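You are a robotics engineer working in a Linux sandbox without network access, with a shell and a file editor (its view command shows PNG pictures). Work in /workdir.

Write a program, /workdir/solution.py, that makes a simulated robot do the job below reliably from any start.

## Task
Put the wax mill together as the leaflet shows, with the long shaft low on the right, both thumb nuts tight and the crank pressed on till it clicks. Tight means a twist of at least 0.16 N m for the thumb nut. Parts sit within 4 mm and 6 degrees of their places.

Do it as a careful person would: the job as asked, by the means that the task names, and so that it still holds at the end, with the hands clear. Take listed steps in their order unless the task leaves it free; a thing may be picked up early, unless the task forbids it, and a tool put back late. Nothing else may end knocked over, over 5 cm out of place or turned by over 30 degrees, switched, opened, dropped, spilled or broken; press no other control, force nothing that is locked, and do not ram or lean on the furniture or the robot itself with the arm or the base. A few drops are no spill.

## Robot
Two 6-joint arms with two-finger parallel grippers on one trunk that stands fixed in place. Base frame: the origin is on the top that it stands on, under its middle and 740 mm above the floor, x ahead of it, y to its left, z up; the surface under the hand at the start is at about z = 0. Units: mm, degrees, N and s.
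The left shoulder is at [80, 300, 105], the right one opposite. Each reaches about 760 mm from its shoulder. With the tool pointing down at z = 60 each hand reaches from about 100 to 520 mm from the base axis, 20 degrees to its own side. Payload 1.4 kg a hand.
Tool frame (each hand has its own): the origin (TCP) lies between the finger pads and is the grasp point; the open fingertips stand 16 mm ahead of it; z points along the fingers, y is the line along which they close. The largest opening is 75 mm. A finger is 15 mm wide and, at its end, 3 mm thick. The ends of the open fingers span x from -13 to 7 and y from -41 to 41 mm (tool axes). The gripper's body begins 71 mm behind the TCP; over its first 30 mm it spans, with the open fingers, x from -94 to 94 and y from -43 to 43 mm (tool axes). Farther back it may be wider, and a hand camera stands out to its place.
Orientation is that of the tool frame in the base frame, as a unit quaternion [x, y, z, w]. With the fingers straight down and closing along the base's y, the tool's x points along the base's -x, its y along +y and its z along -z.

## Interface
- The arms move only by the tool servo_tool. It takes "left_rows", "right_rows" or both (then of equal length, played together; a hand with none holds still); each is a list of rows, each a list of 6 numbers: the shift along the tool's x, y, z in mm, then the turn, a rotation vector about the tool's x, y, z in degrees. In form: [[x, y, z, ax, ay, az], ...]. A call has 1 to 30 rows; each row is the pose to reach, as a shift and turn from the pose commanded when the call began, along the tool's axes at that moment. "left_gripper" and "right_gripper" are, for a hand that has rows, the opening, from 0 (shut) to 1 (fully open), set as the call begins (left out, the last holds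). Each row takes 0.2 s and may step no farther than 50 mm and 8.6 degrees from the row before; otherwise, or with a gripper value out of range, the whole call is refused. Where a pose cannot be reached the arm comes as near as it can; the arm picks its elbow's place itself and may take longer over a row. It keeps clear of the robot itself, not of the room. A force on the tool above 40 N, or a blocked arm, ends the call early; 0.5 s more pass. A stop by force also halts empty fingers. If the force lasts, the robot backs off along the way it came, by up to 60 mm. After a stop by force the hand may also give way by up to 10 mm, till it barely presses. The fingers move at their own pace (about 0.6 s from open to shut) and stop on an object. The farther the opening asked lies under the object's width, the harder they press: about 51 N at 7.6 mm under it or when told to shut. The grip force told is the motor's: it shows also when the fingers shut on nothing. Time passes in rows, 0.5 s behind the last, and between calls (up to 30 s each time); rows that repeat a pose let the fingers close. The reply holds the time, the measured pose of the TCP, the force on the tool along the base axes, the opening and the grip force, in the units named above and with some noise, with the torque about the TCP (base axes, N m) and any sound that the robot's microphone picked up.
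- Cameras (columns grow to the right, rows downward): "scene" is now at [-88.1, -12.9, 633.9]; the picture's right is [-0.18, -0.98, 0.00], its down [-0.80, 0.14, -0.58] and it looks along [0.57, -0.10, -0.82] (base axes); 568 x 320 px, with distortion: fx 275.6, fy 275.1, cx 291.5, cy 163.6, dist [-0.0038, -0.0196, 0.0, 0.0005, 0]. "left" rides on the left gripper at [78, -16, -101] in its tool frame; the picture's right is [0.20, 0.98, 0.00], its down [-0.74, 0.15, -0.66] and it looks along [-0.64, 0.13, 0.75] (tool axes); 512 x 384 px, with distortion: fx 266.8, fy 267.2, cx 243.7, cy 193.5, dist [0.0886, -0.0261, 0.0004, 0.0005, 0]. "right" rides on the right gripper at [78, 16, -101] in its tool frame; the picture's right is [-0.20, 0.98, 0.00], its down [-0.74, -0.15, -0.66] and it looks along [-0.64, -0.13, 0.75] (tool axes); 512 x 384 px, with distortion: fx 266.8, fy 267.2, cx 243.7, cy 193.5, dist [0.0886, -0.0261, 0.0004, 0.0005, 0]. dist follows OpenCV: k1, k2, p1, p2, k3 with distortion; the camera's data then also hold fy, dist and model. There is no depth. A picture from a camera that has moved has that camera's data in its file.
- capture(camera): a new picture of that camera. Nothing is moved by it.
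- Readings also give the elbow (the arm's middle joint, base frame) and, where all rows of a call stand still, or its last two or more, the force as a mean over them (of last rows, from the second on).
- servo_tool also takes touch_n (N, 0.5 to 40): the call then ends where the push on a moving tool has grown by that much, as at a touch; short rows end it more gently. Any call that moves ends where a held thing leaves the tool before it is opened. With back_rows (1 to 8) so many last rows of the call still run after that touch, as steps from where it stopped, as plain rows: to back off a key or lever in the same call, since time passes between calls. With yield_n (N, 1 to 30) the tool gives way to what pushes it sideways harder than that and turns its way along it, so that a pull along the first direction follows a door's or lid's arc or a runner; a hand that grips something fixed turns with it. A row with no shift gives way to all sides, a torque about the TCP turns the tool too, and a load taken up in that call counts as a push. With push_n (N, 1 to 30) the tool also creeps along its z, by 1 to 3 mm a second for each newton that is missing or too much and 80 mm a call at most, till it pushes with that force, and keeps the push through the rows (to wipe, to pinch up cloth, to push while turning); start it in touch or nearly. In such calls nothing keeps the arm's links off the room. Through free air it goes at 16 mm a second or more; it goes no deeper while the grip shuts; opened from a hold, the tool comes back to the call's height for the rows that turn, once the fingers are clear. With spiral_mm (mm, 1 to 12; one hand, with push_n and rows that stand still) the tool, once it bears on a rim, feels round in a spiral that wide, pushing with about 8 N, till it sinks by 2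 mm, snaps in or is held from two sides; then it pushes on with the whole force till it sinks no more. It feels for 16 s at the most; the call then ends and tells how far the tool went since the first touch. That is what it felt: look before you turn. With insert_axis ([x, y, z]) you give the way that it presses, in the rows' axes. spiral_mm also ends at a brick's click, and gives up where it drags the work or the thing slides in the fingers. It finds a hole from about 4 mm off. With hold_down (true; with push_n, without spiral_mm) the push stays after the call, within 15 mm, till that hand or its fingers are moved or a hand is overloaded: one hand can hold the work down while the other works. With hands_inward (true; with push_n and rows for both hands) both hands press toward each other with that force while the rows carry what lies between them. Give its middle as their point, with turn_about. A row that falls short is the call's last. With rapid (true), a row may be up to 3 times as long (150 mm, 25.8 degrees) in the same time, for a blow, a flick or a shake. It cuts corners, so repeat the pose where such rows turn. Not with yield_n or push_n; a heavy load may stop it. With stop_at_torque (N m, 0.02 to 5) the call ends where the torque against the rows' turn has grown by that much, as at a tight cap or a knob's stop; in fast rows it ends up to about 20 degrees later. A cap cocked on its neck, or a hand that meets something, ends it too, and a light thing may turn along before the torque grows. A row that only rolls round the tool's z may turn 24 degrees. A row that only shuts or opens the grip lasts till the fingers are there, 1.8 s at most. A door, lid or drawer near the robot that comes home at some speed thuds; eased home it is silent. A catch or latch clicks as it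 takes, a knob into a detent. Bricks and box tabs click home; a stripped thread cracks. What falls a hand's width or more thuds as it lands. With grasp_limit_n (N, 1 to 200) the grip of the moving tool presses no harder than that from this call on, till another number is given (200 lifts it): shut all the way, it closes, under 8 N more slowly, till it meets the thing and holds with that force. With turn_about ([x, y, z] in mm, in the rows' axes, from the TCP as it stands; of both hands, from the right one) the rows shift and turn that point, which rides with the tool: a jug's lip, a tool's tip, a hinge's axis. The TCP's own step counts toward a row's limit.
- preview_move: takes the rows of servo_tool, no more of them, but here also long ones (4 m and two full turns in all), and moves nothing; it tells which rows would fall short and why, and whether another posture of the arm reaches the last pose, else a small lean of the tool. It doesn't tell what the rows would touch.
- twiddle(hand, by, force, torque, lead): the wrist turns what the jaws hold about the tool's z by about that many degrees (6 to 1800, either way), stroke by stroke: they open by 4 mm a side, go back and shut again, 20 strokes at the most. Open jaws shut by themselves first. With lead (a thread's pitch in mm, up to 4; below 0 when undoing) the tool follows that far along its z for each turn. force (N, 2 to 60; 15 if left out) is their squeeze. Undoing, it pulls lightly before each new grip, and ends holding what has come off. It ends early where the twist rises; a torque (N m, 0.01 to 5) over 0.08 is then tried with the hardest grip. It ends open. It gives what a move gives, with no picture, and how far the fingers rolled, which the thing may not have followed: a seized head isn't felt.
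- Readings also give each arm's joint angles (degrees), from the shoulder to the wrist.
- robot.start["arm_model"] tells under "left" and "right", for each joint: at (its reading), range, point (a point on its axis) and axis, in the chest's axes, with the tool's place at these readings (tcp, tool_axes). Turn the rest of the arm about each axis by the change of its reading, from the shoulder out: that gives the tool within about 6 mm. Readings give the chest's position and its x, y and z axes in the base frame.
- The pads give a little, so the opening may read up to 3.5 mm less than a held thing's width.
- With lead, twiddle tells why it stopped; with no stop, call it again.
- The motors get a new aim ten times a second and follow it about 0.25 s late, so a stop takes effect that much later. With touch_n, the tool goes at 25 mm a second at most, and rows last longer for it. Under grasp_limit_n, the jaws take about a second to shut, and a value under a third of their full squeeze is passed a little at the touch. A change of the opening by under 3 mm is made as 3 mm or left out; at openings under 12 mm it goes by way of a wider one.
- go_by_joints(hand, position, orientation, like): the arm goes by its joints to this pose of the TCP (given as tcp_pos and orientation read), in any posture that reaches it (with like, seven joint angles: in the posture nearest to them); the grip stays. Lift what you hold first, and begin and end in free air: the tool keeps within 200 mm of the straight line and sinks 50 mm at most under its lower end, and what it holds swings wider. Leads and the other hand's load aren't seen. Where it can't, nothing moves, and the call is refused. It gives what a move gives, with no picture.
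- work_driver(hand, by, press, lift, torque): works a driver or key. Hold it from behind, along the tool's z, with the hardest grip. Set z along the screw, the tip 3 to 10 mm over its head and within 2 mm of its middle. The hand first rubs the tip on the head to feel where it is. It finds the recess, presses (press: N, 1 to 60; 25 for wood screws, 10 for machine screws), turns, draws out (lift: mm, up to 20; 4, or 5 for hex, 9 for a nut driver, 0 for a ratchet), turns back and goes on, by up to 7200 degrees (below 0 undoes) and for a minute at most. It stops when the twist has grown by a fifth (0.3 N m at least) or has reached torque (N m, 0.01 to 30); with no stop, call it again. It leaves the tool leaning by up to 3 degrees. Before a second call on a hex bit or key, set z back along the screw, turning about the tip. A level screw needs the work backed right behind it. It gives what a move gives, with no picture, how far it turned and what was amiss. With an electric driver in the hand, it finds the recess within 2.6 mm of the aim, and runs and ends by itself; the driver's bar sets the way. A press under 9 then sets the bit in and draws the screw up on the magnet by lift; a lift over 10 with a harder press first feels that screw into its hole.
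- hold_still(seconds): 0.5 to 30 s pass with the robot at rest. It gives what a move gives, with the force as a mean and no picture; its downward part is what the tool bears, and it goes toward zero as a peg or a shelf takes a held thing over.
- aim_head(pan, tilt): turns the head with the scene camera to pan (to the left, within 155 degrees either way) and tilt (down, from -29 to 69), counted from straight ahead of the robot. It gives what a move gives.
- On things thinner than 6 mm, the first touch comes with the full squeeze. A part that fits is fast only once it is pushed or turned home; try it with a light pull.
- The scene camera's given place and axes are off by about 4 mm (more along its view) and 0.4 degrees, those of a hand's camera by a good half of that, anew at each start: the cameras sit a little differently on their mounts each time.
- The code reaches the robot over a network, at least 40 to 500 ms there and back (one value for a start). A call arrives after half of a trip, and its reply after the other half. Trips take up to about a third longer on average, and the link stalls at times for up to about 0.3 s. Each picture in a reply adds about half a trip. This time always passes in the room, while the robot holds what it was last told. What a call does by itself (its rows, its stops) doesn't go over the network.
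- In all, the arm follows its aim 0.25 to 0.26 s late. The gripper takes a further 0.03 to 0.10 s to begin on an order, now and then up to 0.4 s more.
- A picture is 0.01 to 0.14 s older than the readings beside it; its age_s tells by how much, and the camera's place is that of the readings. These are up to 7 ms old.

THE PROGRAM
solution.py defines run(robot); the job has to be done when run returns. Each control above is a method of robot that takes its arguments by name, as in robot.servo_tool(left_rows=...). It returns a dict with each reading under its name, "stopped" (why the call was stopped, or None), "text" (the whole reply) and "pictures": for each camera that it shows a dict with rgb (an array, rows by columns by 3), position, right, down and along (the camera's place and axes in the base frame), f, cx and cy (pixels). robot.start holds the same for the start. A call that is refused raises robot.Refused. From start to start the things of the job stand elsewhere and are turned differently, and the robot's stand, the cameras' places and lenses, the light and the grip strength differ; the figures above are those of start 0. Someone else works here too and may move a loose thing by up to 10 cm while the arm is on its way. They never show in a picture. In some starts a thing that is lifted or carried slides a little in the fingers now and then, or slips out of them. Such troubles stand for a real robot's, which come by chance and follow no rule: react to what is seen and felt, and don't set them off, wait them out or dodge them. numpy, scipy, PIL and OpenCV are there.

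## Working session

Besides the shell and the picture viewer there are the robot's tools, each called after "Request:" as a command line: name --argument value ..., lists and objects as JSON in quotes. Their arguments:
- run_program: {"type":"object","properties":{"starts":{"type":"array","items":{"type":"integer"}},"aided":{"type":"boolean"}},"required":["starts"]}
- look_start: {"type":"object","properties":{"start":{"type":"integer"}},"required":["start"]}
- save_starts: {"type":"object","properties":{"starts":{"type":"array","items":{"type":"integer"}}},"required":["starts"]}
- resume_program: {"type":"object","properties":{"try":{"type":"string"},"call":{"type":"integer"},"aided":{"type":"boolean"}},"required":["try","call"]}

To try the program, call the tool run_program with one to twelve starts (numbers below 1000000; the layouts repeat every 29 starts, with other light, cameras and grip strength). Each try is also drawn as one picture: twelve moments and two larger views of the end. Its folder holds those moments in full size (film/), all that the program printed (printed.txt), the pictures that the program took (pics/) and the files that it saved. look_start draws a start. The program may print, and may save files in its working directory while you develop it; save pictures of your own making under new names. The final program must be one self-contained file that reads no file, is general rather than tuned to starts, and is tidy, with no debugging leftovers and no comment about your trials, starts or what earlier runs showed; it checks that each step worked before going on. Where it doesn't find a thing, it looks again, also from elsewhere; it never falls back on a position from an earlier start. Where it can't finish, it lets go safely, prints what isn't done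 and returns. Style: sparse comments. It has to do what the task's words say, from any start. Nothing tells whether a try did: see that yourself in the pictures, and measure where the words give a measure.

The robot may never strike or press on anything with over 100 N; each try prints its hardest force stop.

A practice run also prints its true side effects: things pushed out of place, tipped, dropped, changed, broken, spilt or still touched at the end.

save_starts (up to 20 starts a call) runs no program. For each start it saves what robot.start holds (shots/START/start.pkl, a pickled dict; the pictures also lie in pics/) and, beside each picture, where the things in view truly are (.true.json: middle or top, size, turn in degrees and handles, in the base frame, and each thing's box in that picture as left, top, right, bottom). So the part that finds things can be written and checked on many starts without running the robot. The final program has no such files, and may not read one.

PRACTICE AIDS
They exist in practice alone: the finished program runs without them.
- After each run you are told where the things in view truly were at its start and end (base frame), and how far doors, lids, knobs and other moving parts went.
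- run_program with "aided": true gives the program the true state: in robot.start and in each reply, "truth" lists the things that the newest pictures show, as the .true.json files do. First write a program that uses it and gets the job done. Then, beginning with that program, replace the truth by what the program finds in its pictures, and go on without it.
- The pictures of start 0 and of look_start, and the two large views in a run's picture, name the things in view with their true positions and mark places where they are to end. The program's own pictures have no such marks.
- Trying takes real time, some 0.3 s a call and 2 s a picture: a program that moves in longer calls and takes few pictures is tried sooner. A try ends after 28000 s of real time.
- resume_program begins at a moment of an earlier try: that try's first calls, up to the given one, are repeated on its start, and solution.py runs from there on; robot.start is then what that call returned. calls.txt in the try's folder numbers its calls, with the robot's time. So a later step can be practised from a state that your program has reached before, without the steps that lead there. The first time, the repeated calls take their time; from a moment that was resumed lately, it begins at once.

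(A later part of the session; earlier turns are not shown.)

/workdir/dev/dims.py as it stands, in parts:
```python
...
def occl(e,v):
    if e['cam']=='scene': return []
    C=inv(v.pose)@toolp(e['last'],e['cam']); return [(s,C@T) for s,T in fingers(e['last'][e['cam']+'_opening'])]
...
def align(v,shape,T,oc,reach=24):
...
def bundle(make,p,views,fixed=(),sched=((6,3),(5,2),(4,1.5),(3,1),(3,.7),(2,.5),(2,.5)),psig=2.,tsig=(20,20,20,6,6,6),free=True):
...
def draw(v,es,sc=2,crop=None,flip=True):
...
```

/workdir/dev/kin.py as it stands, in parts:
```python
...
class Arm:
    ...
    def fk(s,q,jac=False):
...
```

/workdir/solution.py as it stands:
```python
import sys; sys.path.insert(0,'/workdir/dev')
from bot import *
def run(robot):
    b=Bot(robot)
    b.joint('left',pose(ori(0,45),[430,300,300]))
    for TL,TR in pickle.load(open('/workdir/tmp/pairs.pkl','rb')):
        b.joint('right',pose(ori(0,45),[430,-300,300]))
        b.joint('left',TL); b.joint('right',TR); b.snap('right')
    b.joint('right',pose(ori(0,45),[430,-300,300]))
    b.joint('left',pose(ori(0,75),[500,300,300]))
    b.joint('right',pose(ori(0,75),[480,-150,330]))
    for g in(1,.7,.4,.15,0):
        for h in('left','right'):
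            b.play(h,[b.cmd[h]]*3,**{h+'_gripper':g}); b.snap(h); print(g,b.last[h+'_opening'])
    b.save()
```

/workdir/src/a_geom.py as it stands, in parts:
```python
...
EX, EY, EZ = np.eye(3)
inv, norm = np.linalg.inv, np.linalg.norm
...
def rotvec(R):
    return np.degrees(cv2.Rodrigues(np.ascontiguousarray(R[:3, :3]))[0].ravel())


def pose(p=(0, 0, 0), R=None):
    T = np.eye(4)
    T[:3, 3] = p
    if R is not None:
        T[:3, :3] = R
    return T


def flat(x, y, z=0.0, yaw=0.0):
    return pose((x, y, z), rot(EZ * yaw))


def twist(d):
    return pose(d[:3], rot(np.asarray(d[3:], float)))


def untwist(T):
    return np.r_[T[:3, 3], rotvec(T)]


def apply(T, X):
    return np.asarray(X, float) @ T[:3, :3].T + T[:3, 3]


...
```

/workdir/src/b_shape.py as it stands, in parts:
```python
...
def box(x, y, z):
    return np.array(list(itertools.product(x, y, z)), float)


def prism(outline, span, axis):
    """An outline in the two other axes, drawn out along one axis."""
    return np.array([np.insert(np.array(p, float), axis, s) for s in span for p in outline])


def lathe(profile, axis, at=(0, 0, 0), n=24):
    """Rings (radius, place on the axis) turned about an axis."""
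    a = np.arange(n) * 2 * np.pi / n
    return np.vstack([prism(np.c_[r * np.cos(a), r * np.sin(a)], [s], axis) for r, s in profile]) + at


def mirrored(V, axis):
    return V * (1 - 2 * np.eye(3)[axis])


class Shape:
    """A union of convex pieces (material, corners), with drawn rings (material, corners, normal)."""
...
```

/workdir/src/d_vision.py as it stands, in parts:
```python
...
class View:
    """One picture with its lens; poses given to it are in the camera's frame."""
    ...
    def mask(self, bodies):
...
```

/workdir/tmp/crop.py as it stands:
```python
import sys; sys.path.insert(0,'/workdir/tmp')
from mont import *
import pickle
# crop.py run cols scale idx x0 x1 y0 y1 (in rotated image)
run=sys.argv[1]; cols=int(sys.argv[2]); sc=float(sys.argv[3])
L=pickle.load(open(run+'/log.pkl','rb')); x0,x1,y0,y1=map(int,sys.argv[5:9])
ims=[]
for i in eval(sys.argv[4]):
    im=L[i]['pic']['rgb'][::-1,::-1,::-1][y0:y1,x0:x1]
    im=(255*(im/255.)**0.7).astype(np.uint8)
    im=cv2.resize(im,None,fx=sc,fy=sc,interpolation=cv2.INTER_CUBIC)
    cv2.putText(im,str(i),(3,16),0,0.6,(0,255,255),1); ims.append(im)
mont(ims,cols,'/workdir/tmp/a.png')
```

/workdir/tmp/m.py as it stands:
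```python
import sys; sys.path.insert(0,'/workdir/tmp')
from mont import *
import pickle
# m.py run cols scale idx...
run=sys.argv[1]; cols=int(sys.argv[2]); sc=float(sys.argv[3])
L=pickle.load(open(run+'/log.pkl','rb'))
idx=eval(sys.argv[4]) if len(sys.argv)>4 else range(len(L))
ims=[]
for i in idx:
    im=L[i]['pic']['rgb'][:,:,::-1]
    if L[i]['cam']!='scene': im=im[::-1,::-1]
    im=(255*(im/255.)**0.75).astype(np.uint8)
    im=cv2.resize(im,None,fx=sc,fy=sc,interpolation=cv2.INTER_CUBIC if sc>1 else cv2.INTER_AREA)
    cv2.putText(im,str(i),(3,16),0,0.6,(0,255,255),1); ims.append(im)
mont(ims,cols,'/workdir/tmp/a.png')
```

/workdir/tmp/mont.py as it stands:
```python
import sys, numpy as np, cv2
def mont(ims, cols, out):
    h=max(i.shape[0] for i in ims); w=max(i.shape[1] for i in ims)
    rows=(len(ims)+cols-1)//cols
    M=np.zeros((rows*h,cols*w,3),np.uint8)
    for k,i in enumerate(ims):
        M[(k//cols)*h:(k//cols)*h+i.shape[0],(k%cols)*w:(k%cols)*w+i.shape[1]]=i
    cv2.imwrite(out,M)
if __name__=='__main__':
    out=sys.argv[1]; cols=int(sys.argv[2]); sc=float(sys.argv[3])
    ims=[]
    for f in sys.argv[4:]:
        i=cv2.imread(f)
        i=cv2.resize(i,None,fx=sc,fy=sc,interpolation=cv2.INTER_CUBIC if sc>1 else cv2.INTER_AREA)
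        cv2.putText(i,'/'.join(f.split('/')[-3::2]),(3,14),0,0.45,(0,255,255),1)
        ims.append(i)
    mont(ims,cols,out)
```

View /workdir/tmp/a.png

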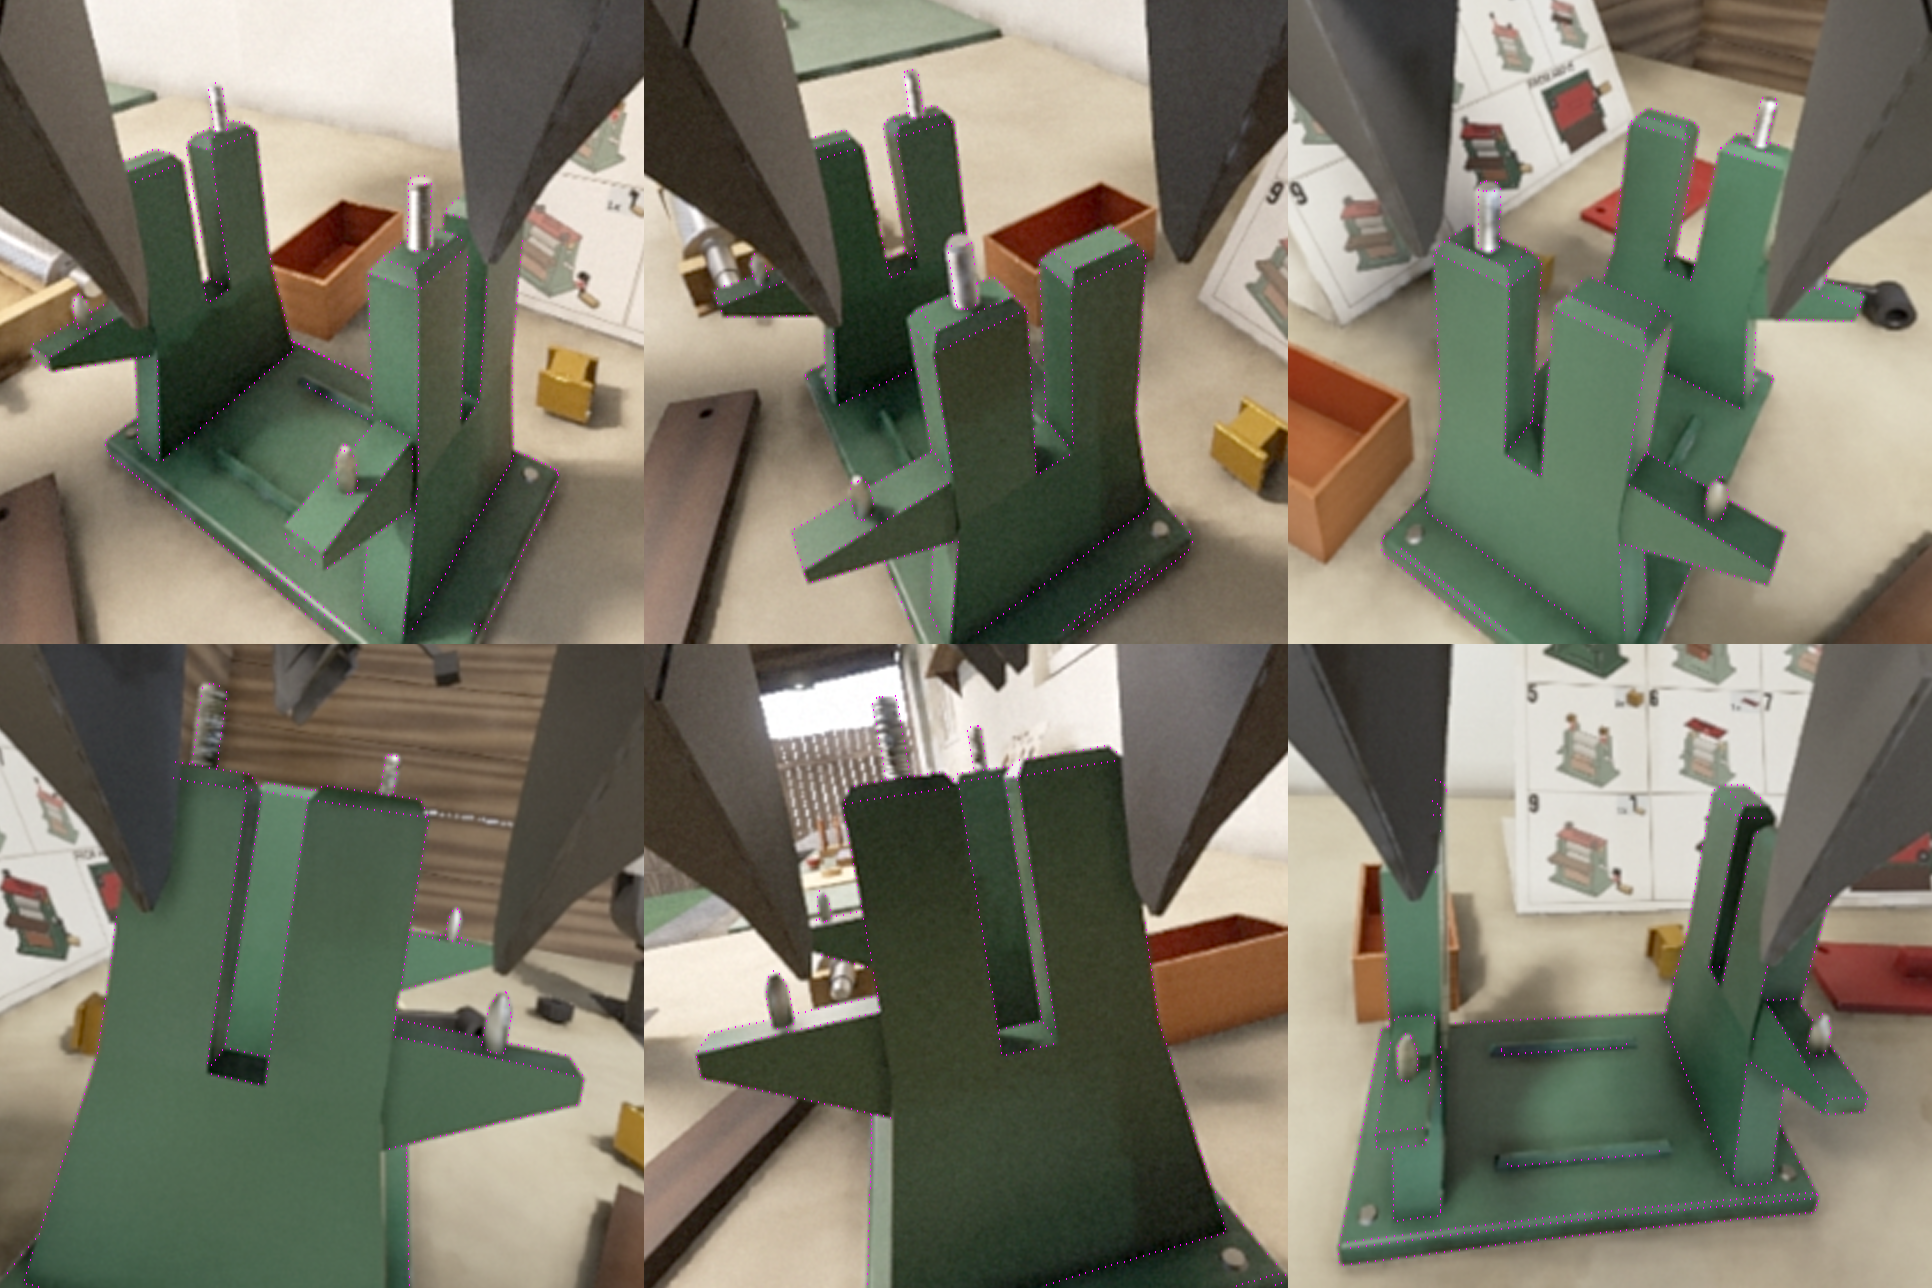

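```bash
cd /workdir; cat >> dev/par.py <<'E'
def G(p): return type('P',(),p)
def ring(r,axis,at,n=16): return lathe([(r,0)],axis,at,n)
def trough(p):
    g=G(p); a=box((g.x-g.t,g.x),(-g.y,g.y),(0,g.h)); b=box((-g.x+g.t,g.x-g.t),(g.y-g.t,g.y),(0,g.h))
    return [('copper',V) for V in(a,mirrored(a,0),b,mirrored(b,1),box((-g.x+g.t,g.x-g.t),(-g.y+g.t,g.y-g.t),(0,g.b)))],[]
TROUGH=dict(x=29,y=58,h=46,t=2.5,b=3)
def bridge(p):
    g=G(p)
    return [('red',box((-g.x,g.x),(-g.y,g.y),(0,g.h))),('red',np.vstack([box((-g.hx,g.hx),(-g.hy,g.hy),(g.h,g.hz-g.c)),box((-g.hx+g.c,g.hx-g.c),(-g.hy+g.c,g.hy-g.c),(g.hz,))]))],[('red',ring(g.r,2,(s*g.ux,s*g.uy,g.h)),EZ) for s in(1,-1)]
BRIDGE=dict(x=35,y=86,h=8,hx=7,hy=28,hz=28,c=2,r=4.7,ux=24,uy=72)
def board(p):
    g=G(p)
    return [('brown',box((-g.x,g.x),(-g.y,g.y),(0,g.h)))],[('brown',ring(g.r,2,(g.ux,s*g.uy,g.h)),EZ) for s in(1,-1)]
BOARD=dict(x=24,y=84,h=12,r=4,ux=0,uy=72)
def block(p):
    g=G(p); f=box((-g.x,g.x),(g.yi,g.y),(g.fz,g.fh))
    return [('brass',f),('brass',mirrored(f,1)),('brass',np.vstack([box((-g.cx,g.cx),(-g.yi,g.yi),(g.cz,g.h)),box((-g.bx,g.bx),(-g.yi,g.yi),(0,))]))],[]
BLOCK=dict(x=13,y=13.5,yi=10.5,fz=5,fh=30,h=30,cx=8,cz=3,bx=6)
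def crank(p):
    g=G(p)
    return [('iron',lathe([(g.r,0),(g.r,g.l)],1)),('iron',box((10,g.ax),(0,g.at),(-g.aw,g.aw))),('wood',lathe([(g.r0,g.h0),(g.hr,g.h1),(g.hr,g.h2),(g.r3,g.h3)],1,(g.d,0,0)))],[('iron',ring(g.sr,1,(0,g.l,0)),EY)]
CRANK=dict(r=13,l=26,ax=65,at=6,aw=7,r0=9,h0=0,hr=13,h1=-6,h2=-42,r3=9,h3=-48,d=58,sr=8.5)
def rollers(p):
    g=G(p); P=[]
    for x in(-45,45):
        P.append(('steel',lathe([(g.r-g.c,-g.l),(g.r,-g.l+g.c),(g.r,g.l-g.c),(g.r-g.c,g.l)],1,(x,0,30))))
        P.append(('steel',lathe([(g.sr,g.l),(g.sr,g.e)],1,(x,0,30))))
        P.append(('steel',lathe([(g.sr,-g.l),(g.sr,-g.e if x>0 else -g.e2)],1,(x,0,30))))
    P.append(('steel',lathe([(g.tr,-g.e2),(g.tr,-g.e3),(g.tr2,-g.e4)],1,(-45,0,30))))
    P.append(('wood',box((-g.bx,g.bx),(-g.by,g.by),(0,g.bz))))
    for s in(1,-1):
        y=(s*g.wi,s*g.wo)
        P+=[('wood',box((-g.wx,g.wx),y,(g.bz,22))),('wood',box((-45+g.n,45-g.n),y,(22,g.wz))),('wood',box((45+g.n,g.wx),y,(22,g.wz))),('wood',box((-45-g.n,-g.wx),y,(22,g.wz)))]
    return P,[]
ROLLERS=dict(r=22,c=1,l=57,sr=8,e=81,e2=92,tr=6.5,e3=106,tr2=4,e4=110,bx=72,by=80,bz=4,wi=64,wo=76,wx=68,n=9,wz=34)
def nut(p):
    g=G(p)
    return [('iron',lathe([(g.r,g.z0),(g.r,g.h)],2)),('iron',lathe([(g.br,0),(g.br,g.z0)],2))],[('iron',ring(g.hr,2,(0,0,g.h)),EZ)]
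NUT=dict(r=15,z0=5,h=17,br=8,hr=4)
E
cat > tmp/t.py <<'E'
import sys; sys.path.insert(0,'dev')
from dims import *
from par import *
L=pickle.load(open('runs/006_start2/log.pkl','rb')); ims=[]; out={}
for make,p,T0,idx,fixed,crop,sc,show in(
 (trough,TROUGH,flat(484,143,0,6-90),(16,17,18),'x y h',(256,192),2,(0,1)),
 (bridge,BRIDGE,flat(440,-223,0,-6),(12,13,14,15),'x y hz',(384,288),4/3,(0,2)),
 (board,BOARD,flat(207,85,0,-114-90),(26,27,28),'x y h',(341,256),1.5,(0,2)),
 (block,BLOCK,flat(163,-45,0,34-90),(8,9,10,11),'x y h',(85,64),6,(0,1,2,3)),
 (crank,CRANK,flat(276,-176,13,24)@pose((-29,11,0)),range(7),'r',(171,128),3,(0,2,4,5)),
 (rollers,ROLLERS,flat(313,340),range(19,26),'r',(341,256),1.5,(0,1,3,5)),
 ):
    p=dict(p); sh=Shape(*make(p)); V=[]
    for i in idx:
        e=L[i]; v=View(e['pic']); oc=occl(e,v); T=inv(v.pose)@T0; T=align(v,sh,T,oc); V.append(dict(v=v,T=T,oc=oc))
    print(make.__name__)
    bundle(make,p,V,free=False,sched=((10,5),(8,4),(6,3)))
    bundle(make,p,V,fixed=fixed.split()); bundle(make,p,V,fixed=fixed.split())
    out[make.__name__]=(p,[w['T'] for w in V])
    ims+=[draw(V[i]['v'],[V[i]['e']],sc,crop) for i in show]
pickle.dump(out,open('tmp/parts.pkl','wb'))
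mont(ims,4,'tmp/a.png')
E
python3 tmp/t.py
```

```text
trough
inliers 0.86  mad 0.42 
inliers 0.93  mad 0.18 t=3.2(0.1) b=4.3(0.3)
inliers 0.97  mad 0.16 t=3.2(0.1) b=4.6(0.2)
bridge
inliers 0.87  mad 0.35 
inliers 0.93  mad 0.14 h=7.6(0.1) hx=6.7(0.1) hy=29.2(0.1) c=2.6(0.1) r=4.5(0.1) ux=24.2(0.2) uy=71.0(0.2)
inliers 0.94  mad 0.14 h=7.6(0.1) hx=6.7(0.1) hy=29.2(0.1) c=2.6(0.1) r=4.5(0.1) ux=24.2(0.2) uy=71.0(0.2)
board
inliers 0.93  mad 0.44 
inliers 0.91  mad 0.09 r=3.4(0.1) ux=0.3(0.2) uy=71.2(0.2)
inliers 0.90  mad 0.10 r=3.4(0.1) ux=0.3(0.2) uy=71.2(0.2)
block
inliers 0.84  mad 0.40 
inliers 0.96  mad 0.21 yi=9.9(0.2) fz=5.6(0.3) fh=29.9(0.3) cx=8.4(0.1) cz=3.3(1.4) bx=6.4(0.6)
inliers 0.95  mad 0.20 yi=9.9(0.2) fz=5.6(0.3) fh=29.9(0.3) cx=8.4(0.1) cz=3.5(1.3) bx=6.4(0.6)
crank
inliers 0.63  mad 0.68 
inliers 0.95  mad 0.21 l=23.8(0.2) ax=65.0(0.4) at=6.0(0.1) aw=7.7(0.1) r0=9.7(0.2) h0=-0.9(0.2) hr=13.1(0.1) h1=-7.1(0.3) h2=-44.0(0.4) r3=10.1(0.1) h3=-51.4(0.3) d=57.5(0.3) sr=7.6(0.1)
inliers 0.95  mad 0.20 l=23.7(0.2) ax=65.0(0.4) at=6.0(0.1) aw=7.7(0.1) r0=9.7(0.2) h0=-1.0(0.2) hr=13.1(0.1) h1=-7.2(0.3) h2=-47.5(0.3) r3=10.1(0.1) h3=-51.5(0.3) d=57.6(0.3) sr=7.6(0.1)
rollers
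inliers 0.49  mad 1.06 
inliers 0.91  mad 0.22 c=0.7(0.1) l=55.8(0.1) sr=8.2(0.1) e=80.8(0.2) e2=93.5(0.2) tr=6.1(0.1) e3=106.8(0.3) tr2=4.1(0.2) e4=109.4(0.2) bx=68.9(0.1) by=83.3(0.2) bz=2.8(0.1) wi=63.6(0.1) wo=77.6(0.1) wx=69.9(0.1) n=9.0(0.1) wz=35.9(0.1)
inliers 0.91  mad 0.21 c=0.7(0.2) l=55.8(0.2) sr=8.1(0.1) e=80.9(0.2) e2=93.5(0.2) tr=6.1(0.1) e3=107.0(0.3) tr2=4.2(0.2) e4=109.4(0.2) bx=68.9(0.1) by=83.4(0.2) bz=2.8(0.1) wi=63.6(0.1) wo=77.7(0.1) wx=70.0(0.1) n=9.0(0.1) wz=35.9(0.1)
```

View /workdir/tmp/a.png

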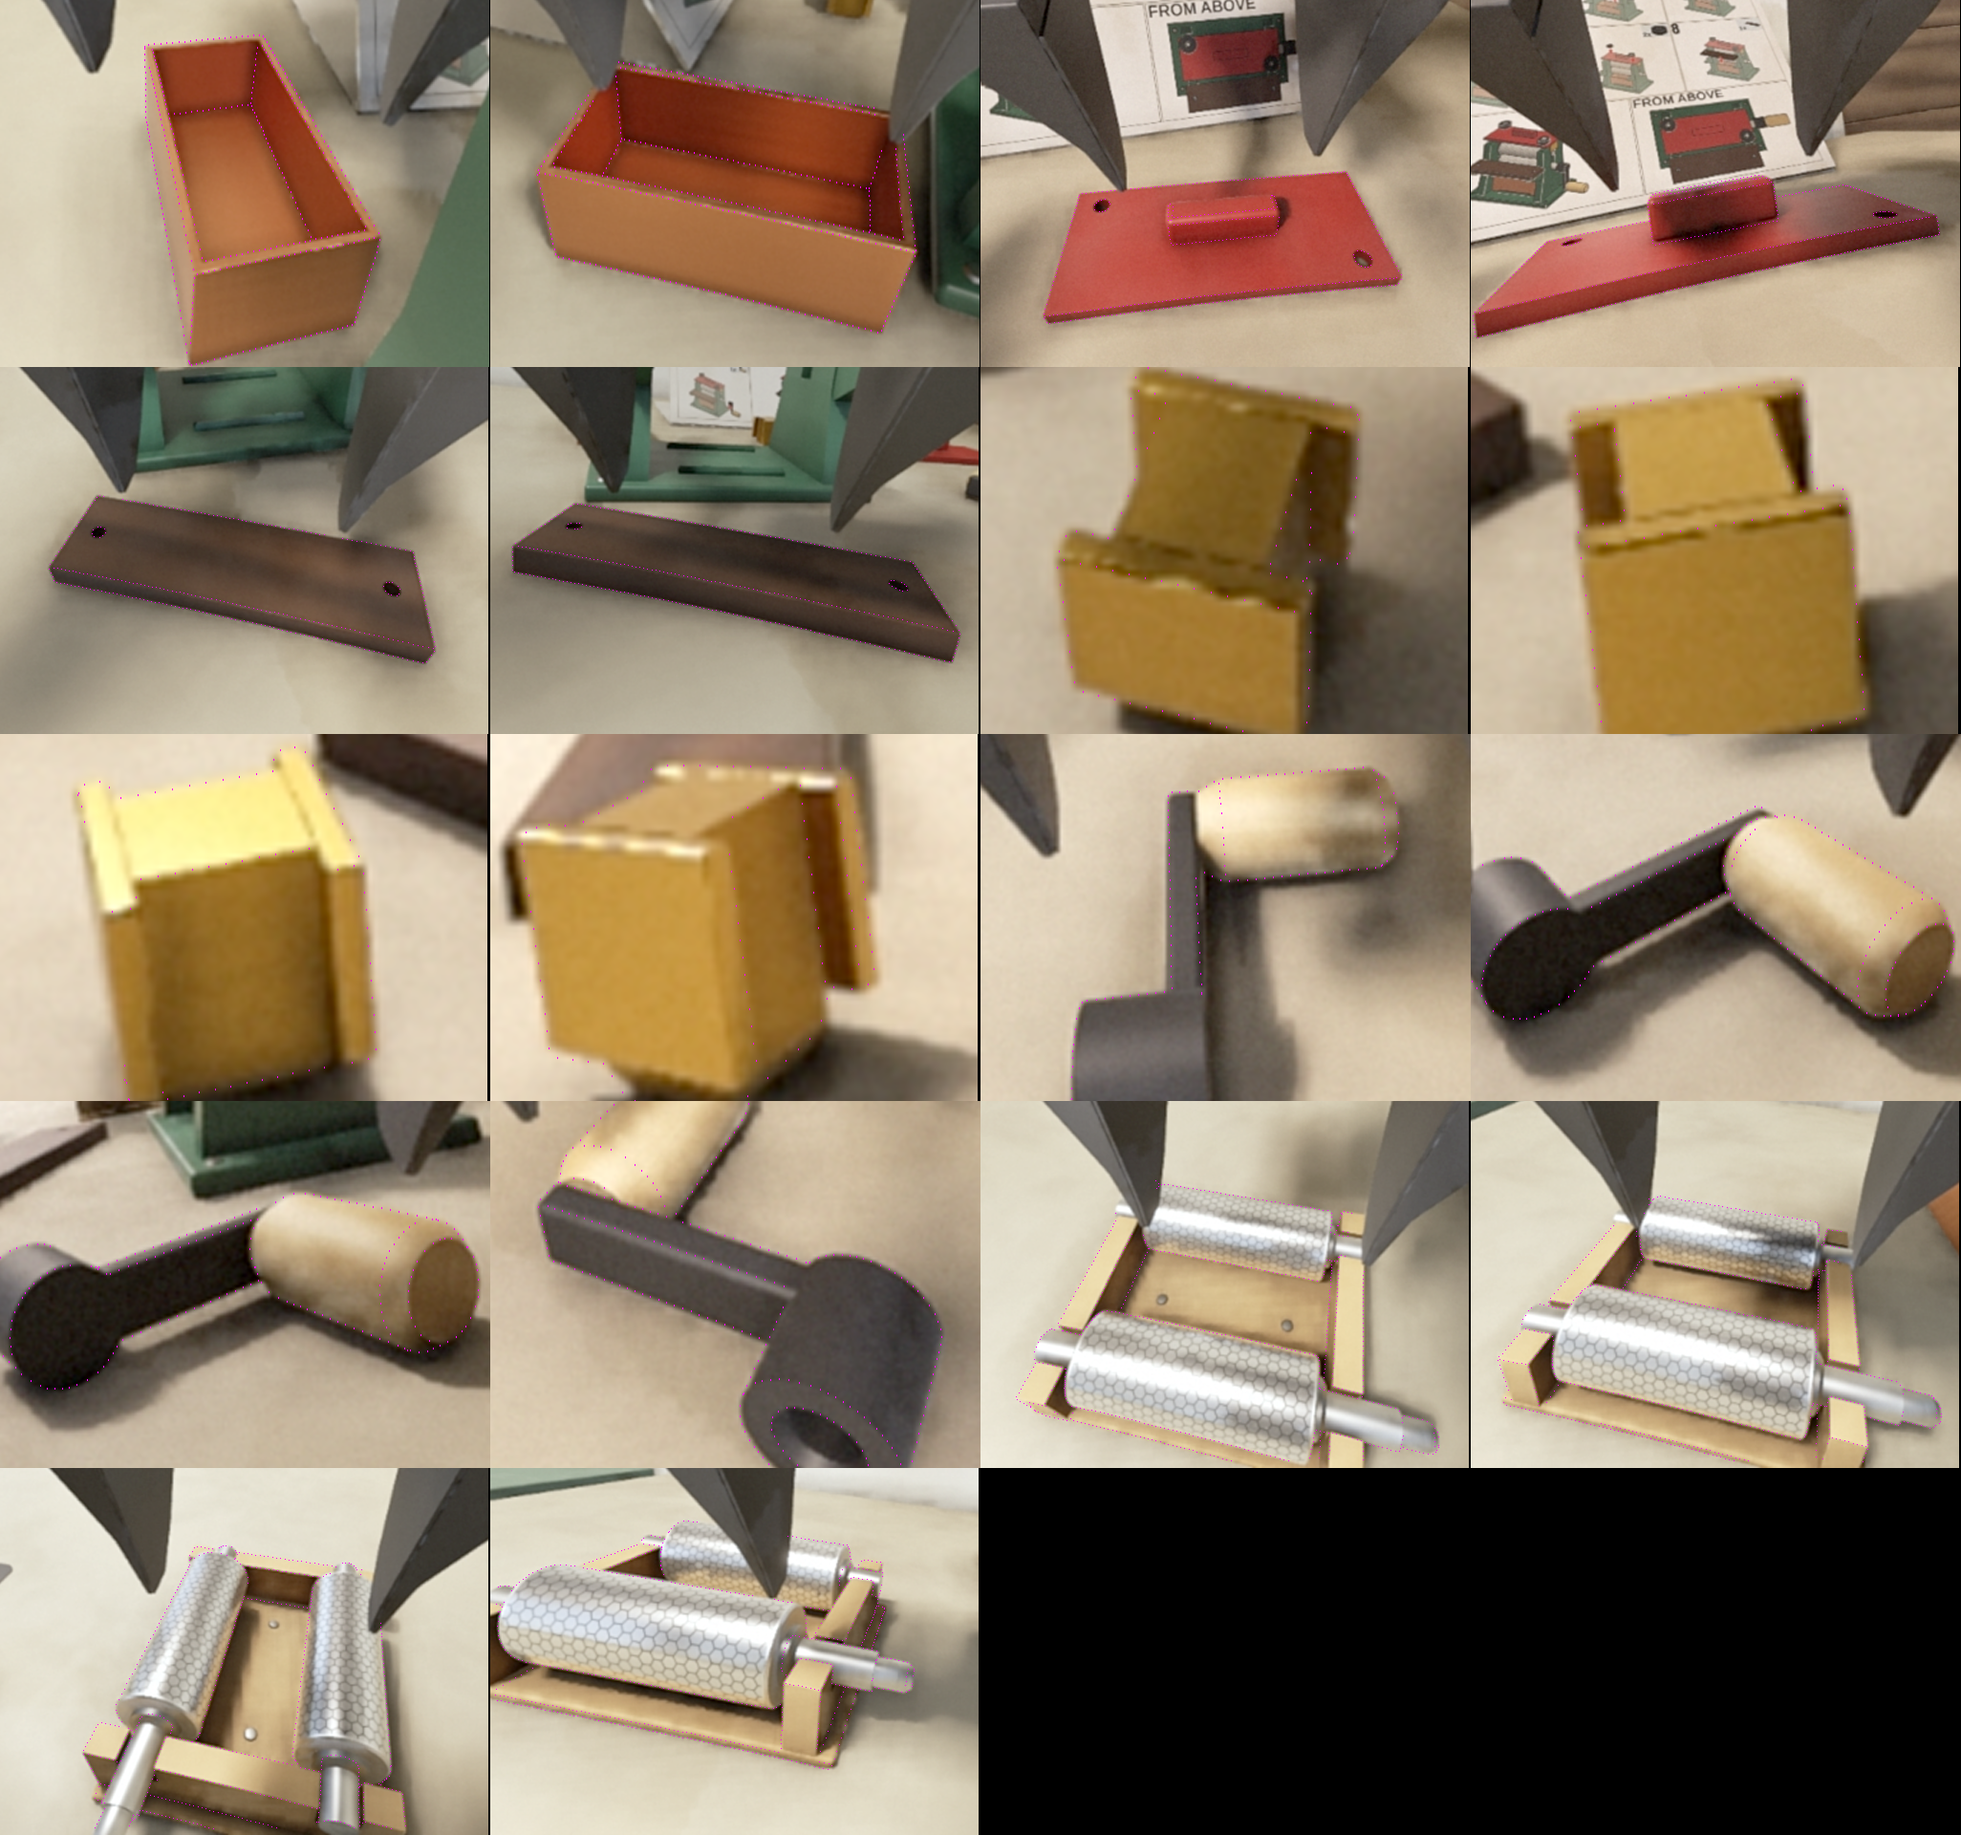

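```bash
cd /workdir
cat > src/c_parts.py <<'E'
from b_shape import *


# ---------------------------------------------------------------- the parts, in the mill's axes (x away, y left)

CHEEK_Y, STUD_X, PIN_X = 71.0, 24.0, -67.0
BASE_TOP, SLOT_FOOT, BRACKET_TOP, CHEEK_TOP, STUD_TOP = 10.0, 80.0, 100.0, 163.0, 185.5
SHAFT_Z = SLOT_FOOT + 8


def ring(radius, axis, at):
    return lathe([(radius, 0)], axis, at, 16)


def make_frame():
    prong = np.vstack([box((8.35, 40), (62, 80), (SLOT_FOOT, CHEEK_TOP - 4.4)), box((11.6, 37), (65, 77), [CHEEK_TOP])])
    side = [prism([(-52, BASE_TOP), (52, BASE_TOP), (40, SLOT_FOOT), (-40, SLOT_FOOT)], (62, 80), 1),
            prong, mirrored(prong, 0),
            prism([(-40, BRACKET_TOP), (-88, BRACKET_TOP), (-88, 93.2), (-40, 68.2)], (64, 78), 1)]
    rib = prism([(30.3, BASE_TOP), (33.5, BASE_TOP), (33.5, 13), (32, 13)], (-35, 35), 1)
    base = np.vstack([box((-59, 59), (-99, 99), (0, BASE_TOP - 1.5)), box((-57.5, 57.5), (-97.5, 97.5), [BASE_TOP])])
    pieces = [("green", V) for V in [base, rib, mirrored(rib, 0), *side, *(mirrored(V, 1) for V in side)]]
    for s in (1, -1):
        pieces += [("steel", lathe([(3.4, CHEEK_TOP), (3.4, STUD_TOP)], 2, (s * STUD_X, s * CHEEK_Y, 0))),
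                   ("steel", lathe([(3, BRACKET_TOP), (3, 109.5), (1.2, 115.5)], 2, (PIN_X, s * CHEEK_Y, 0)))]
    return Shape(pieces)


def make_cradle():
    wall = [box((-70, 70), (63.6, 77.6), (3, 22))]
    wall += [box(x, (63.6, 77.6), (22, 36)) for x in ((-70, -54), (-36, 36), (54, 70))]
    return Shape([("wood", V) for V in [box((-69, 69), (-83.4, 83.4), (0, 3)), *wall, *(mirrored(V, 1) for V in wall)]])


def make_roller(long):
    pieces = [[(21.3, -56), (22, -55.3), (22, 55.3), (21.3, 56)], [(8, 56), (8, 81)], [(8, -56), (8, -81 - 12.5 * long)]]
    if long:
        pieces.append([(6, -93.5), (6, -106.5), (4.2, -109.5)])
    return Shape([("steel", lathe(p, 1)) for p in pieces])


def make_trough():
    side, end = box((25.9, 29), (-58, 58), (0, 46)), box((-25.9, 25.9), (54.9, 58), (0, 46))
    floor = box((-25.9, 25.9), (-54.9, 54.9), (0, 4))
    return Shape([("copper", V) for V in (side, mirrored(side, 0), end, mirrored(end, 1), floor)])


def make_block():
    flange = box((-13, 13), (10, 13.5), (5.6, 30))
    core = np.vstack([box((-8.1, 8.1), (-10, 10), (3.5, 30)), box((-6.4, 6.4), (-10, 10), [0])])
    return Shape([("brass", V) for V in (flange, mirrored(flange, 1), core)])


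def make_bridge():
    grip = np.vstack([box((-6.8, 6.8), (-29.4, 29.4), (7.8, 25.5)), box((-4.3, 4.3), (-26.9, 26.9), [28])])
    return Shape([("red", box((-35, 35), (-86, 86), (0, 7.8))), ("red", grip)],
                 [("red", ring(4.5, 2, (s * STUD_X, s * CHEEK_Y, 7.8)), EZ) for s in (1, -1)])


def make_board():
    return Shape([("brown", box((-24, 24), (-84, 84), (0, 12)))],
                 [("brown", ring(3.4, 2, (0, s * CHEEK_Y, 12)), EZ) for s in (1, -1)])


def make_nut():
    return Shape([("iron", lathe([(14.7, 5), (14.7, 17)], 2)), ("iron", lathe([(8, 0), (8, 5)], 2))],
                 [("iron", ring(4, 2, (0, 0, 17)), EZ)])


def make_crank():
    """Its origin is the mouth of the socket; the arm lies along x."""
    grip = lathe([(9.7, -24.8), (13, -31), (13, -70), (10.1, -74.8)], 1, (57.7, 0, 0))
    return Shape([("iron", lathe([(13, -24), (13, 0)], 1)), ("iron", box((10, 65), (-24, -18), (-7.7, 7.7))),
                  ("wood", grip)], [("iron", ring(7.6, 1, (0, 0, 0)), EY)])


def make_finger():
    layers = [box((7, -3.5), (0, 2.2), [15]), box((7, -29), (1.4, 6.6), [-13]), box((7, -62), (3.2, 23), [-49]),
              box((7, -100), (3.6, 24), (-58, -69))]
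    return [np.vstack(pair) for pair in zip(layers, layers[1:])]


FRAME, CRADLE = make_frame(), make_cradle()
SHAPES = dict(trough=make_trough(), long=make_roller(True), short=make_roller(False), block=make_block(),
              bridge=make_bridge(), board=make_board(), nut=make_nut(), crank=make_crank())
FINGERS = [Shape([("finger", V * [1, s, 1]) for V in make_finger()]) for s in (1, -1)]
PALM = Shape([("finger", box((-94, 9), (-43, 43), (-100, -64)))])


def fingers(opening):
    return [(FINGERS[0], pose((0, opening / 2, 0))), (FINGERS[1], pose((0, -opening / 2, 0))), (PALM, np.eye(4))]
E
cat > tmp/t.py <<'E'
import sys; sys.path.insert(0,'dev')
from dims import *
import json
def truth(t):
    n=t['name']; x,y,z=t['centre']; a=t['yaw']
    k={'copper':'trough','long':'long','short':'short','bearing':'block','bridge':'bridge','feed':'board','thumb':'nut','mill':'crank'}.get(n.split()[0])
    if k is None: return None,None
    if k=='crank': return k,flat(x,y,13,a)@pose((-29,37,0))
    if k in('long','short'): return k,flat(x,y+14.5*(k=='long'),30)
    return k,flat(x,y,0,a-90)
stats={}
for s in range(20):
    st=pickle.load(open(f'shots/{s}/start.pkl','rb')); v=View(st['pictures']['scene']); C=inv(v.pose)
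    th=[truth(t) for t in json.load(open(f'shots/{s}/pics/000_scene.true.json'))['things']]; th=[t for t in th if t[0]]
    r=[T for k,T in th if k=='short'][0]; F=flat(r[0,3]-8,r[1,3]-290)
    w=dict(v=v,T=align(v,FRAME,C@F,[],8),oc=[])
    import io,contextlib
    with contextlib.redirect_stdout(io.StringIO()): bundle(lambda p:(FRAME.pieces,[]),{},[w],free=False,tsig=(5,5,2,.5,.5,2))
    lg=np.log(v.rgb+2); tb=v.mask([(Shape([('t',box((100,450),(-150,150),(-1,0)))]),C)])>0
    ref=np.median(lg[tb],0); print(s,untwist(inv(F)@v.pose@w['T']),np.exp(ref),st['pictures']['scene']['f'],st['head pan, tilt'],v.pose[:3,3])
    f=lg-ref; f=np.dstack([f[...,0]-f[...,1],f[...,2]-f[...,1],f.mean(2)])
    FM=v.mask([(FRAME,w['T'])])
    for k,T in th+[('frame',v.pose@w['T'])]:
        m=cv2.erode(v.mask([(SHAPES.get(k,FRAME),C@T)]),np.ones((3,3)))>0
        if k!='frame': m&=FM==0
        if m.sum()>5 and T[1,3]>-330: stats.setdefault(k,[]).append(np.percentile(f[m],[15,50,85],axis=0))
    stats.setdefault('table',[]).append(np.percentile(f[tb&(FM==0)],[15,50,85],axis=0))
for k,a in stats.items():
    a=np.array(a); print(k,'\n',np.percentile(a[:,0],10,axis=0),np.percentile(a[:,1],[10,50,90],axis=0).T.ravel(),np.percentile(a[:,2],90,axis=0))
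E
python3 tmp/t.py
```

```text
0 [-4.08  5.61  3.61  0.62  0.11  0.12] [183. 161. 133.] 275.6 [-10.2, 54.8] [-88.1 -12.9 633.9]
1 [-0.45  0.18  0.31 -0.24  0.08  0.03] [179. 155. 122.] 241.4 [0.2, 48.7] [-81.    0.3 641.9]
2 [-2.31 -2.7  -3.27  0.31  0.07 -0.03] [183. 164. 131.] 242.9 [-5.0, 50.0] [-82.6  -6.8 640.1]
3 [ 0.59  5.73  4.31  0.68 -0.41  0.38] [166. 161. 137.] 269.5 [-4.8, 56.5] [-89.   -5.9 631.6]
4 [ 3.8   2.61  2.96 -0.1  -0.45  0.11] [215. 205. 183.] 240.3 [-7.9, 57.9] [-91.   -9.6 630. ]
5 [-3.45 -0.27 -1.22 -0.28  0.24  0.07] [174. 158. 129.] 283.1 [8.5, 52.1] [-85.1  11.2 637.4]
6 [-4.64  3.77  8.16  0.2  -0.09  0.07] [192. 176. 149.] 254.2 [-15.8, 51.3] [-86.3 -20.8 638.3]
7 [-1.96  2.57 -1.08  0.19 -0.09 -0.33] [185. 167. 140.] 266.8 [-6.5, 56.8] [-89.5  -8.  631.4]
8 [-5.42 -5.19 -3.65 -0.23  0.23 -0.22] [206. 188. 156.] 243.0 [-11.9, 55.9] [-89.7 -14.7 632.5]
9 [ 0.72  4.81  0.08 -0.14 -0.27  0.11] [181. 171. 144.] 241.9 [-4.4, 48.1] [-80.7  -6.1 642.8]
10 [-0.26  2.01  1.43  0.23 -0.34 -0.21] [187. 169. 136.] 248.0 [7.4, 59.4] [-92.6   8.7 628.2]
11 [-3.34  1.55 -0.75  0.17 -0.3   0.5 ] [168. 154. 134.] 248.6 [5.1, 49.8] [-82.3   6.9 640.5]
12 [-6.16 -8.    6.89  0.08 -0.25  0.5 ] [158. 145. 126.] 242.4 [2.7, 64.9] [-98.8   2.9 622. ]
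13 [-7.2  -1.61  1.23  0.11 -0.02  0.4 ] [186. 167. 138.] 241.6 [-5.0, 59.1] [-91.9  -5.9 628.6]
14 [-4.96 -3.39  7.04  0.07 -0.17  0.12] [167. 154. 125.] 243.1 [20.9, 56.2] [-93.2  25.5 632.1]
15 [-13.36  -1.42   3.7   -0.47   0.22   0.16] [149. 137. 112.] 261.5 [-7.3, 51.8] [-84.6  -9.7 637.7]
16 [-0.49 -0.81  0.66 -0.23 -0.21  0.23] [195. 181. 148.] 258.3 [-8.4, 60.4] [-93.9  -9.8 627. ]
17 [ 0.14  1.26  4.8  -0.07 -0.28  0.2 ] [195. 181. 151.] 274.9 [-25.4, 55.4] [-94.6 -31.1 633.1]
18 [ 1.09 -2.91  7.69 -0.33 -0.72 -0.12] [189. 170. 145.] 276.5 [-0.4, 52.7] [-84.8  -0.5 636.6]
19 [ 3.13  8.8   2.48  0.32 -0.24 -0.07] [213. 192. 153.] 267.5 [-11.0, 57.9] [-91.7 -13.2 629.9]
trough 
 [ 0.27 -1.21 -2.5 ] [ 0.56  0.68  0.8  -0.73 -0.62 -0.52 -1.72 -1.37 -1.14] [ 1.64 -0.14 -0.61]
long 
 [-0.1  -0.1  -0.89] [-0.05 -0.03 -0.    0.06  0.11  0.13 -0.4  -0.06  0.02] [0.09 0.21 0.42]
short 
 [-0.1  -0.14 -1.07] [-0.05 -0.03  0.    0.05  0.1   0.12 -0.44 -0.17  0.04] [0.14 0.2  0.39]
block 
 [ 0.06 -1.56 -1.88] [ 0.21  0.27  0.32 -0.98 -0.85 -0.67 -1.19 -0.91 -0.62] [ 0.4  -0.11 -0.12]
bridge 
 [ 0.84 -0.17 -1.41] [ 1.09  1.14  1.16 -0.05 -0.03  0.01 -1.09 -1.03 -0.93] [ 1.34  0.04 -0.77]
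board 
 [ 0.1  -0.31 -1.7 ] [ 0.24  0.28  0.33 -0.22 -0.15 -0.1  -1.44 -1.16 -0.87] [ 0.37 -0.03 -0.69]
crank 
 [-0.01 -0.23 -1.67] [ 0.02  0.05  0.07 -0.14 -0.11 -0.06 -1.03 -0.38 -0.18] [0.14 0.12 0.18]
frame 
 [-0.56 -0.21 -1.66] [-0.46 -0.43 -0.4  -0.16 -0.13 -0.1  -1.05 -0.95 -0.89] [-0.23 -0.05 -0.68]
table 
 [-0.03 -0.07 -0.76] [-0.01 -0.01 -0.    0.    0.01  0.02  0.02  0.04  0.06] [0.08 0.04 0.17]
nut 
 [-0.05 -0.15 -1.94] [-0.    0.03  0.07  0.03  0.09  0.12 -1.63 -1.5  -1.35] [ 0.15  0.16 -0.49]
```

```bash
cd /workdir; cat > dev/kfit.py <<'E'
from dims import *
from kin import Arm
import io,contextlib
from scipy.optimize import least_squares
def quiet(f,*a,**k):
    with contextlib.redirect_stdout(io.StringIO()): return f(*a,**k)
def fitframe(e,F,reach=30):
    v=View(e['pic']); oc=occl(e,v); w=dict(v=v,T=align(v,FRAME,inv(v.pose)@F,oc,reach),oc=oc)
    quiet(bundle,lambda p:(FRAME.pieces,[]),{},[w],free=False,sched=((10,5),(8,4),(6,3),(4,1.5),(3,1),(2,.5),(2,.5)))
    return w
def torque(a,q):
    T,J,P=a.fk(q,True); A=J[3:].T
    # point masses: upper arm, forearm, wrist, hand
    pts=[(2,(P[1]+P[2])/2,1.2),(3,(P[2]+P[3])/2,1.0),(4,(P[3]+P[4])/2,.4),(5,P[5],.4),(6,apply(T,[-44,0,-100]),.7)]
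    return np.array([sum(A[j]@np.cross(X-P[j],[0,0,-9.81*m])/1000 for n,X,m in pts if n>j) for j in range(6)])
if __name__=='__main__':
    st=pickle.load(open('shots/2/start.pkl','rb')); L=pickle.load(open('runs/005_start2/log.pkl','rb')); F=flat(348,50)
    for h in HANDS:
        a=Arm(st,h); D=[]
        for i,e in enumerate(L):
            if e['cam']!=h or i==10: continue
            w=fitframe(e,F); q=np.array(e['last'][h+'_joint angles'])[[0,1,3,4,5,6]]
            Ct=F@inv(w['T']); Cr=w['v'].pose; T,J,P=a.fk(q,True); M=inv(T)@Cr
            d=untwist(inv(Cr)@Ct); Tt=Ct@inv(M)
            dq=np.degrees(np.linalg.solve(J,np.r_[Tt[:3,3]-T[:3,3],np.radians(rotvec(Tt@inv(T)))]))
            print(q,dq,torque(a,q),M[:3,3]); D.append((q,M,w['T'],torque(a,q)))
        def res(x,c):
            r=[]
            for q,M,T,tq in D:
                C=a.fk(q+x[:6]+c*x[12:18]*tq)@M@twist(x[6:12]); r+=list(untwist(inv(T)@inv(C)@F)*[1,1,1,4,4,4])
            return np.r_[r,x[6:9]/3,x[9:12]/.3,x[12:]/3]
        for c in(0,1):
            s=least_squares(res,np.zeros(18),args=(c,)); print(h,s.x,'rms',np.sqrt((s.fun[:-12].reshape(-1,6)**2).mean(0)))
E
python3 dev/kfit.py
```

```text
[ 39.8 -12.9  97.3  70.9  85.7  -9.1] [-0.56  0.26  0.64  0.01  0.34 -0.14] [0.   3.59 5.38 0.71 0.04 0.  ] [  78.6   -16.38 -100.15]
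[ 55.4  -6.1  93.2  71.9 104.2  32.7] [-0.79 -0.39  1.24 -0.11  0.07 -0.36] [ 0.    4.5   5.36  0.62 -0.14  0.  ] [ 78.84 -16.83 -99.81]
[ 66.7  -1.6  97.6  68.4 121.7  62. ] [-0.61 -0.26  1.16 -0.05  0.03 -0.26] [ 0.    5.14  5.37  0.46 -0.3   0.  ] [  78.66  -16.34 -100.  ]
[ 79.2  -4.6 111.9  60.1 138.6  73.1] [-0.63 -0.47  1.17 -0.43 -0.12 -0.79] [ 0.    4.66  5.31  0.37 -0.43  0.  ] [ 78.99 -16.38 -99.4 ]
[ 60.6 -35.5 137.2  33.  113.1  21. ] [-1.3   0.11  0.66 -0.17 -0.9  -0.98] [ 0.    1.4   6.06  1.11 -0.16  0.  ] [  79.02  -16.22 -100.35]
[ 21.3 -34.3 136.4  34.9  61.6 -27.2] [-0.25  1.02  0.06 -0.17  0.32 -0.13] [0.   1.48 6.   1.06 0.21 0.  ] [ 78.74 -16.72 -99.93]
[ 10.3  -2.6 106.7  65.4  46.  -75.4] [ 0.3   0.87 -0.33 -0.14  0.55  0.65] [0.   4.91 5.27 0.33 0.41 0.  ] [  78.75  -16.53 -100.18]
[ 23.7   3.1  83.4  82.9  67.2 -64.3] [-0.11  0.52  0.24 -0.12  0.45  0.3 ] [0.   5.51 5.08 0.35 0.23 0.  ] [ 78.57 -16.41 -99.79]
[ 27.2   1.7  81.   82.5  76.3 -41.1] [-0.37  0.41  0.38  0.03  0.38 -0.02] [0.   5.32 5.08 0.46 0.14 0.  ] [ 78.35 -16.26 -99.79]
[  9.3  -1.  105.5  66.2  46.2 -76.5] [ 0.2   0.83 -0.26 -0.23  0.56  0.78] [0.   5.11 5.25 0.3  0.41 0.  ] [  78.44  -16.25 -100.02]
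[ -2.9   3.4 113.5  67.6  30.3 -95.2] [ 0.69  0.66 -0.46 -1.12  0.44  1.75] [ 0.    5.28  4.8  -0.02  0.51  0.  ] [ 78.55 -16.77 -99.98]
left [-0.14  0.23 -0.16  0.7   0.14  0.03  2.93 -1.98  2.13  0.17  0.18  0.08  0.    0.    0.    0.    0.    0.  ] rms [0.65 0.47 0.4  0.36 0.37 0.74]
left [-0.14 -0.07 -2.41  1.02  0.16  0.04  2.87 -2.87  2.88  0.04  0.15  0.06  0.    0.07  0.37  0.    0.47 -0.01] rms [0.48 0.51 0.37 0.21 0.31 0.68]
[54.1  3.3 83.9 68.  91.7  3.6] [0.08 0.32 0.26 0.63 1.79 0.6 ] [ 0.    5.92  5.46  0.72 -0.02 -0.  ] [  77.7    15.26 -101.22]
[ 64.6  14.7  70.3  76.5 107.1  41.5] [-0.   -0.15  0.91  0.25  1.82  0.39] [ 0.    7.28  5.24  0.55 -0.17 -0.  ] [  77.79   15.47 -100.51]
[ 72.7  21.6  69.8  76.9 123.2  69. ] [-0.03 -0.31  1.16 -0.    1.87  0.18] [ 0.    8.16  5.2   0.37 -0.32 -0.  ] [  77.49   15.69 -100.65]
[ 82.1  18.2  86.1  67.1 139.1  78.1] [ 0.01 -0.27  1.2  -0.29  1.87 -0.02] [ 0.    7.73  5.22  0.28 -0.44 -0.  ] [ 77.28  15.92 -99.87]
[ 71.5 -12.4 123.5  27.3 120.8  29.9] [-0.26  0.21  0.65  0.05  1.46  0.16] [ 0.    4.21  5.93  1.02 -0.23 -0.  ] [  78.07   15.51 -100.46]
[ 45.3 -21.4 131.1  21.4  79.1  -9.3] [-0.11  0.64  0.3   0.31  1.62  0.59] [ 0.    3.19  6.12  1.2   0.07 -0.  ] [  78.06   15.18 -100.78]
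[ 28.9   0.7 105.1  47.9  52.  -51.4] [ 0.28  0.54 -0.02  0.42  1.95  1.19] [ 0.    5.74  5.64  0.7   0.33 -0.  ] [  78.22   15.78 -101.1 ]
[ 38.7  13.7  71.9  78.3  70.7 -48.5] [ 0.31  0.54 -0.15  0.75  1.95  0.89] [ 0.    7.09  5.19  0.49  0.19 -0.  ] [  78.36   15.52 -100.93]
[ 42.3  14.2  66.9  80.9  80.6 -26.2] [ 0.01  0.55 -0.23  0.83  1.85  0.75] [ 0.    7.08  5.11  0.55  0.09 -0.  ] [  78.27   15.46 -100.64]
[ 27.6   1.7 103.8  49.7  51.3 -53.4] [ 0.37  0.57 -0.04  0.37  1.99  1.32] [ 0.    5.84  5.61  0.66  0.34 -0.  ] [  78.82   15.47 -101.34]
right [ 0.18  0.33  0.08  0.82  1.82  0.72 -1.2  -0.63  1.18 -0.06 -0.01  0.03  0.    0.    0.    0.    0.    0.  ] rms [0.48 0.3  0.77 0.19 0.21 0.78]
right [ 0.17  0.41 -1.64  1.22  1.81  0.71 -1.27 -1.83  1.94 -0.19  0.01  0.04 -0.   -0.    0.24  0.05  0.45  0.01] rms [0.43 0.23 0.4  0.31 0.24 0.65]
```

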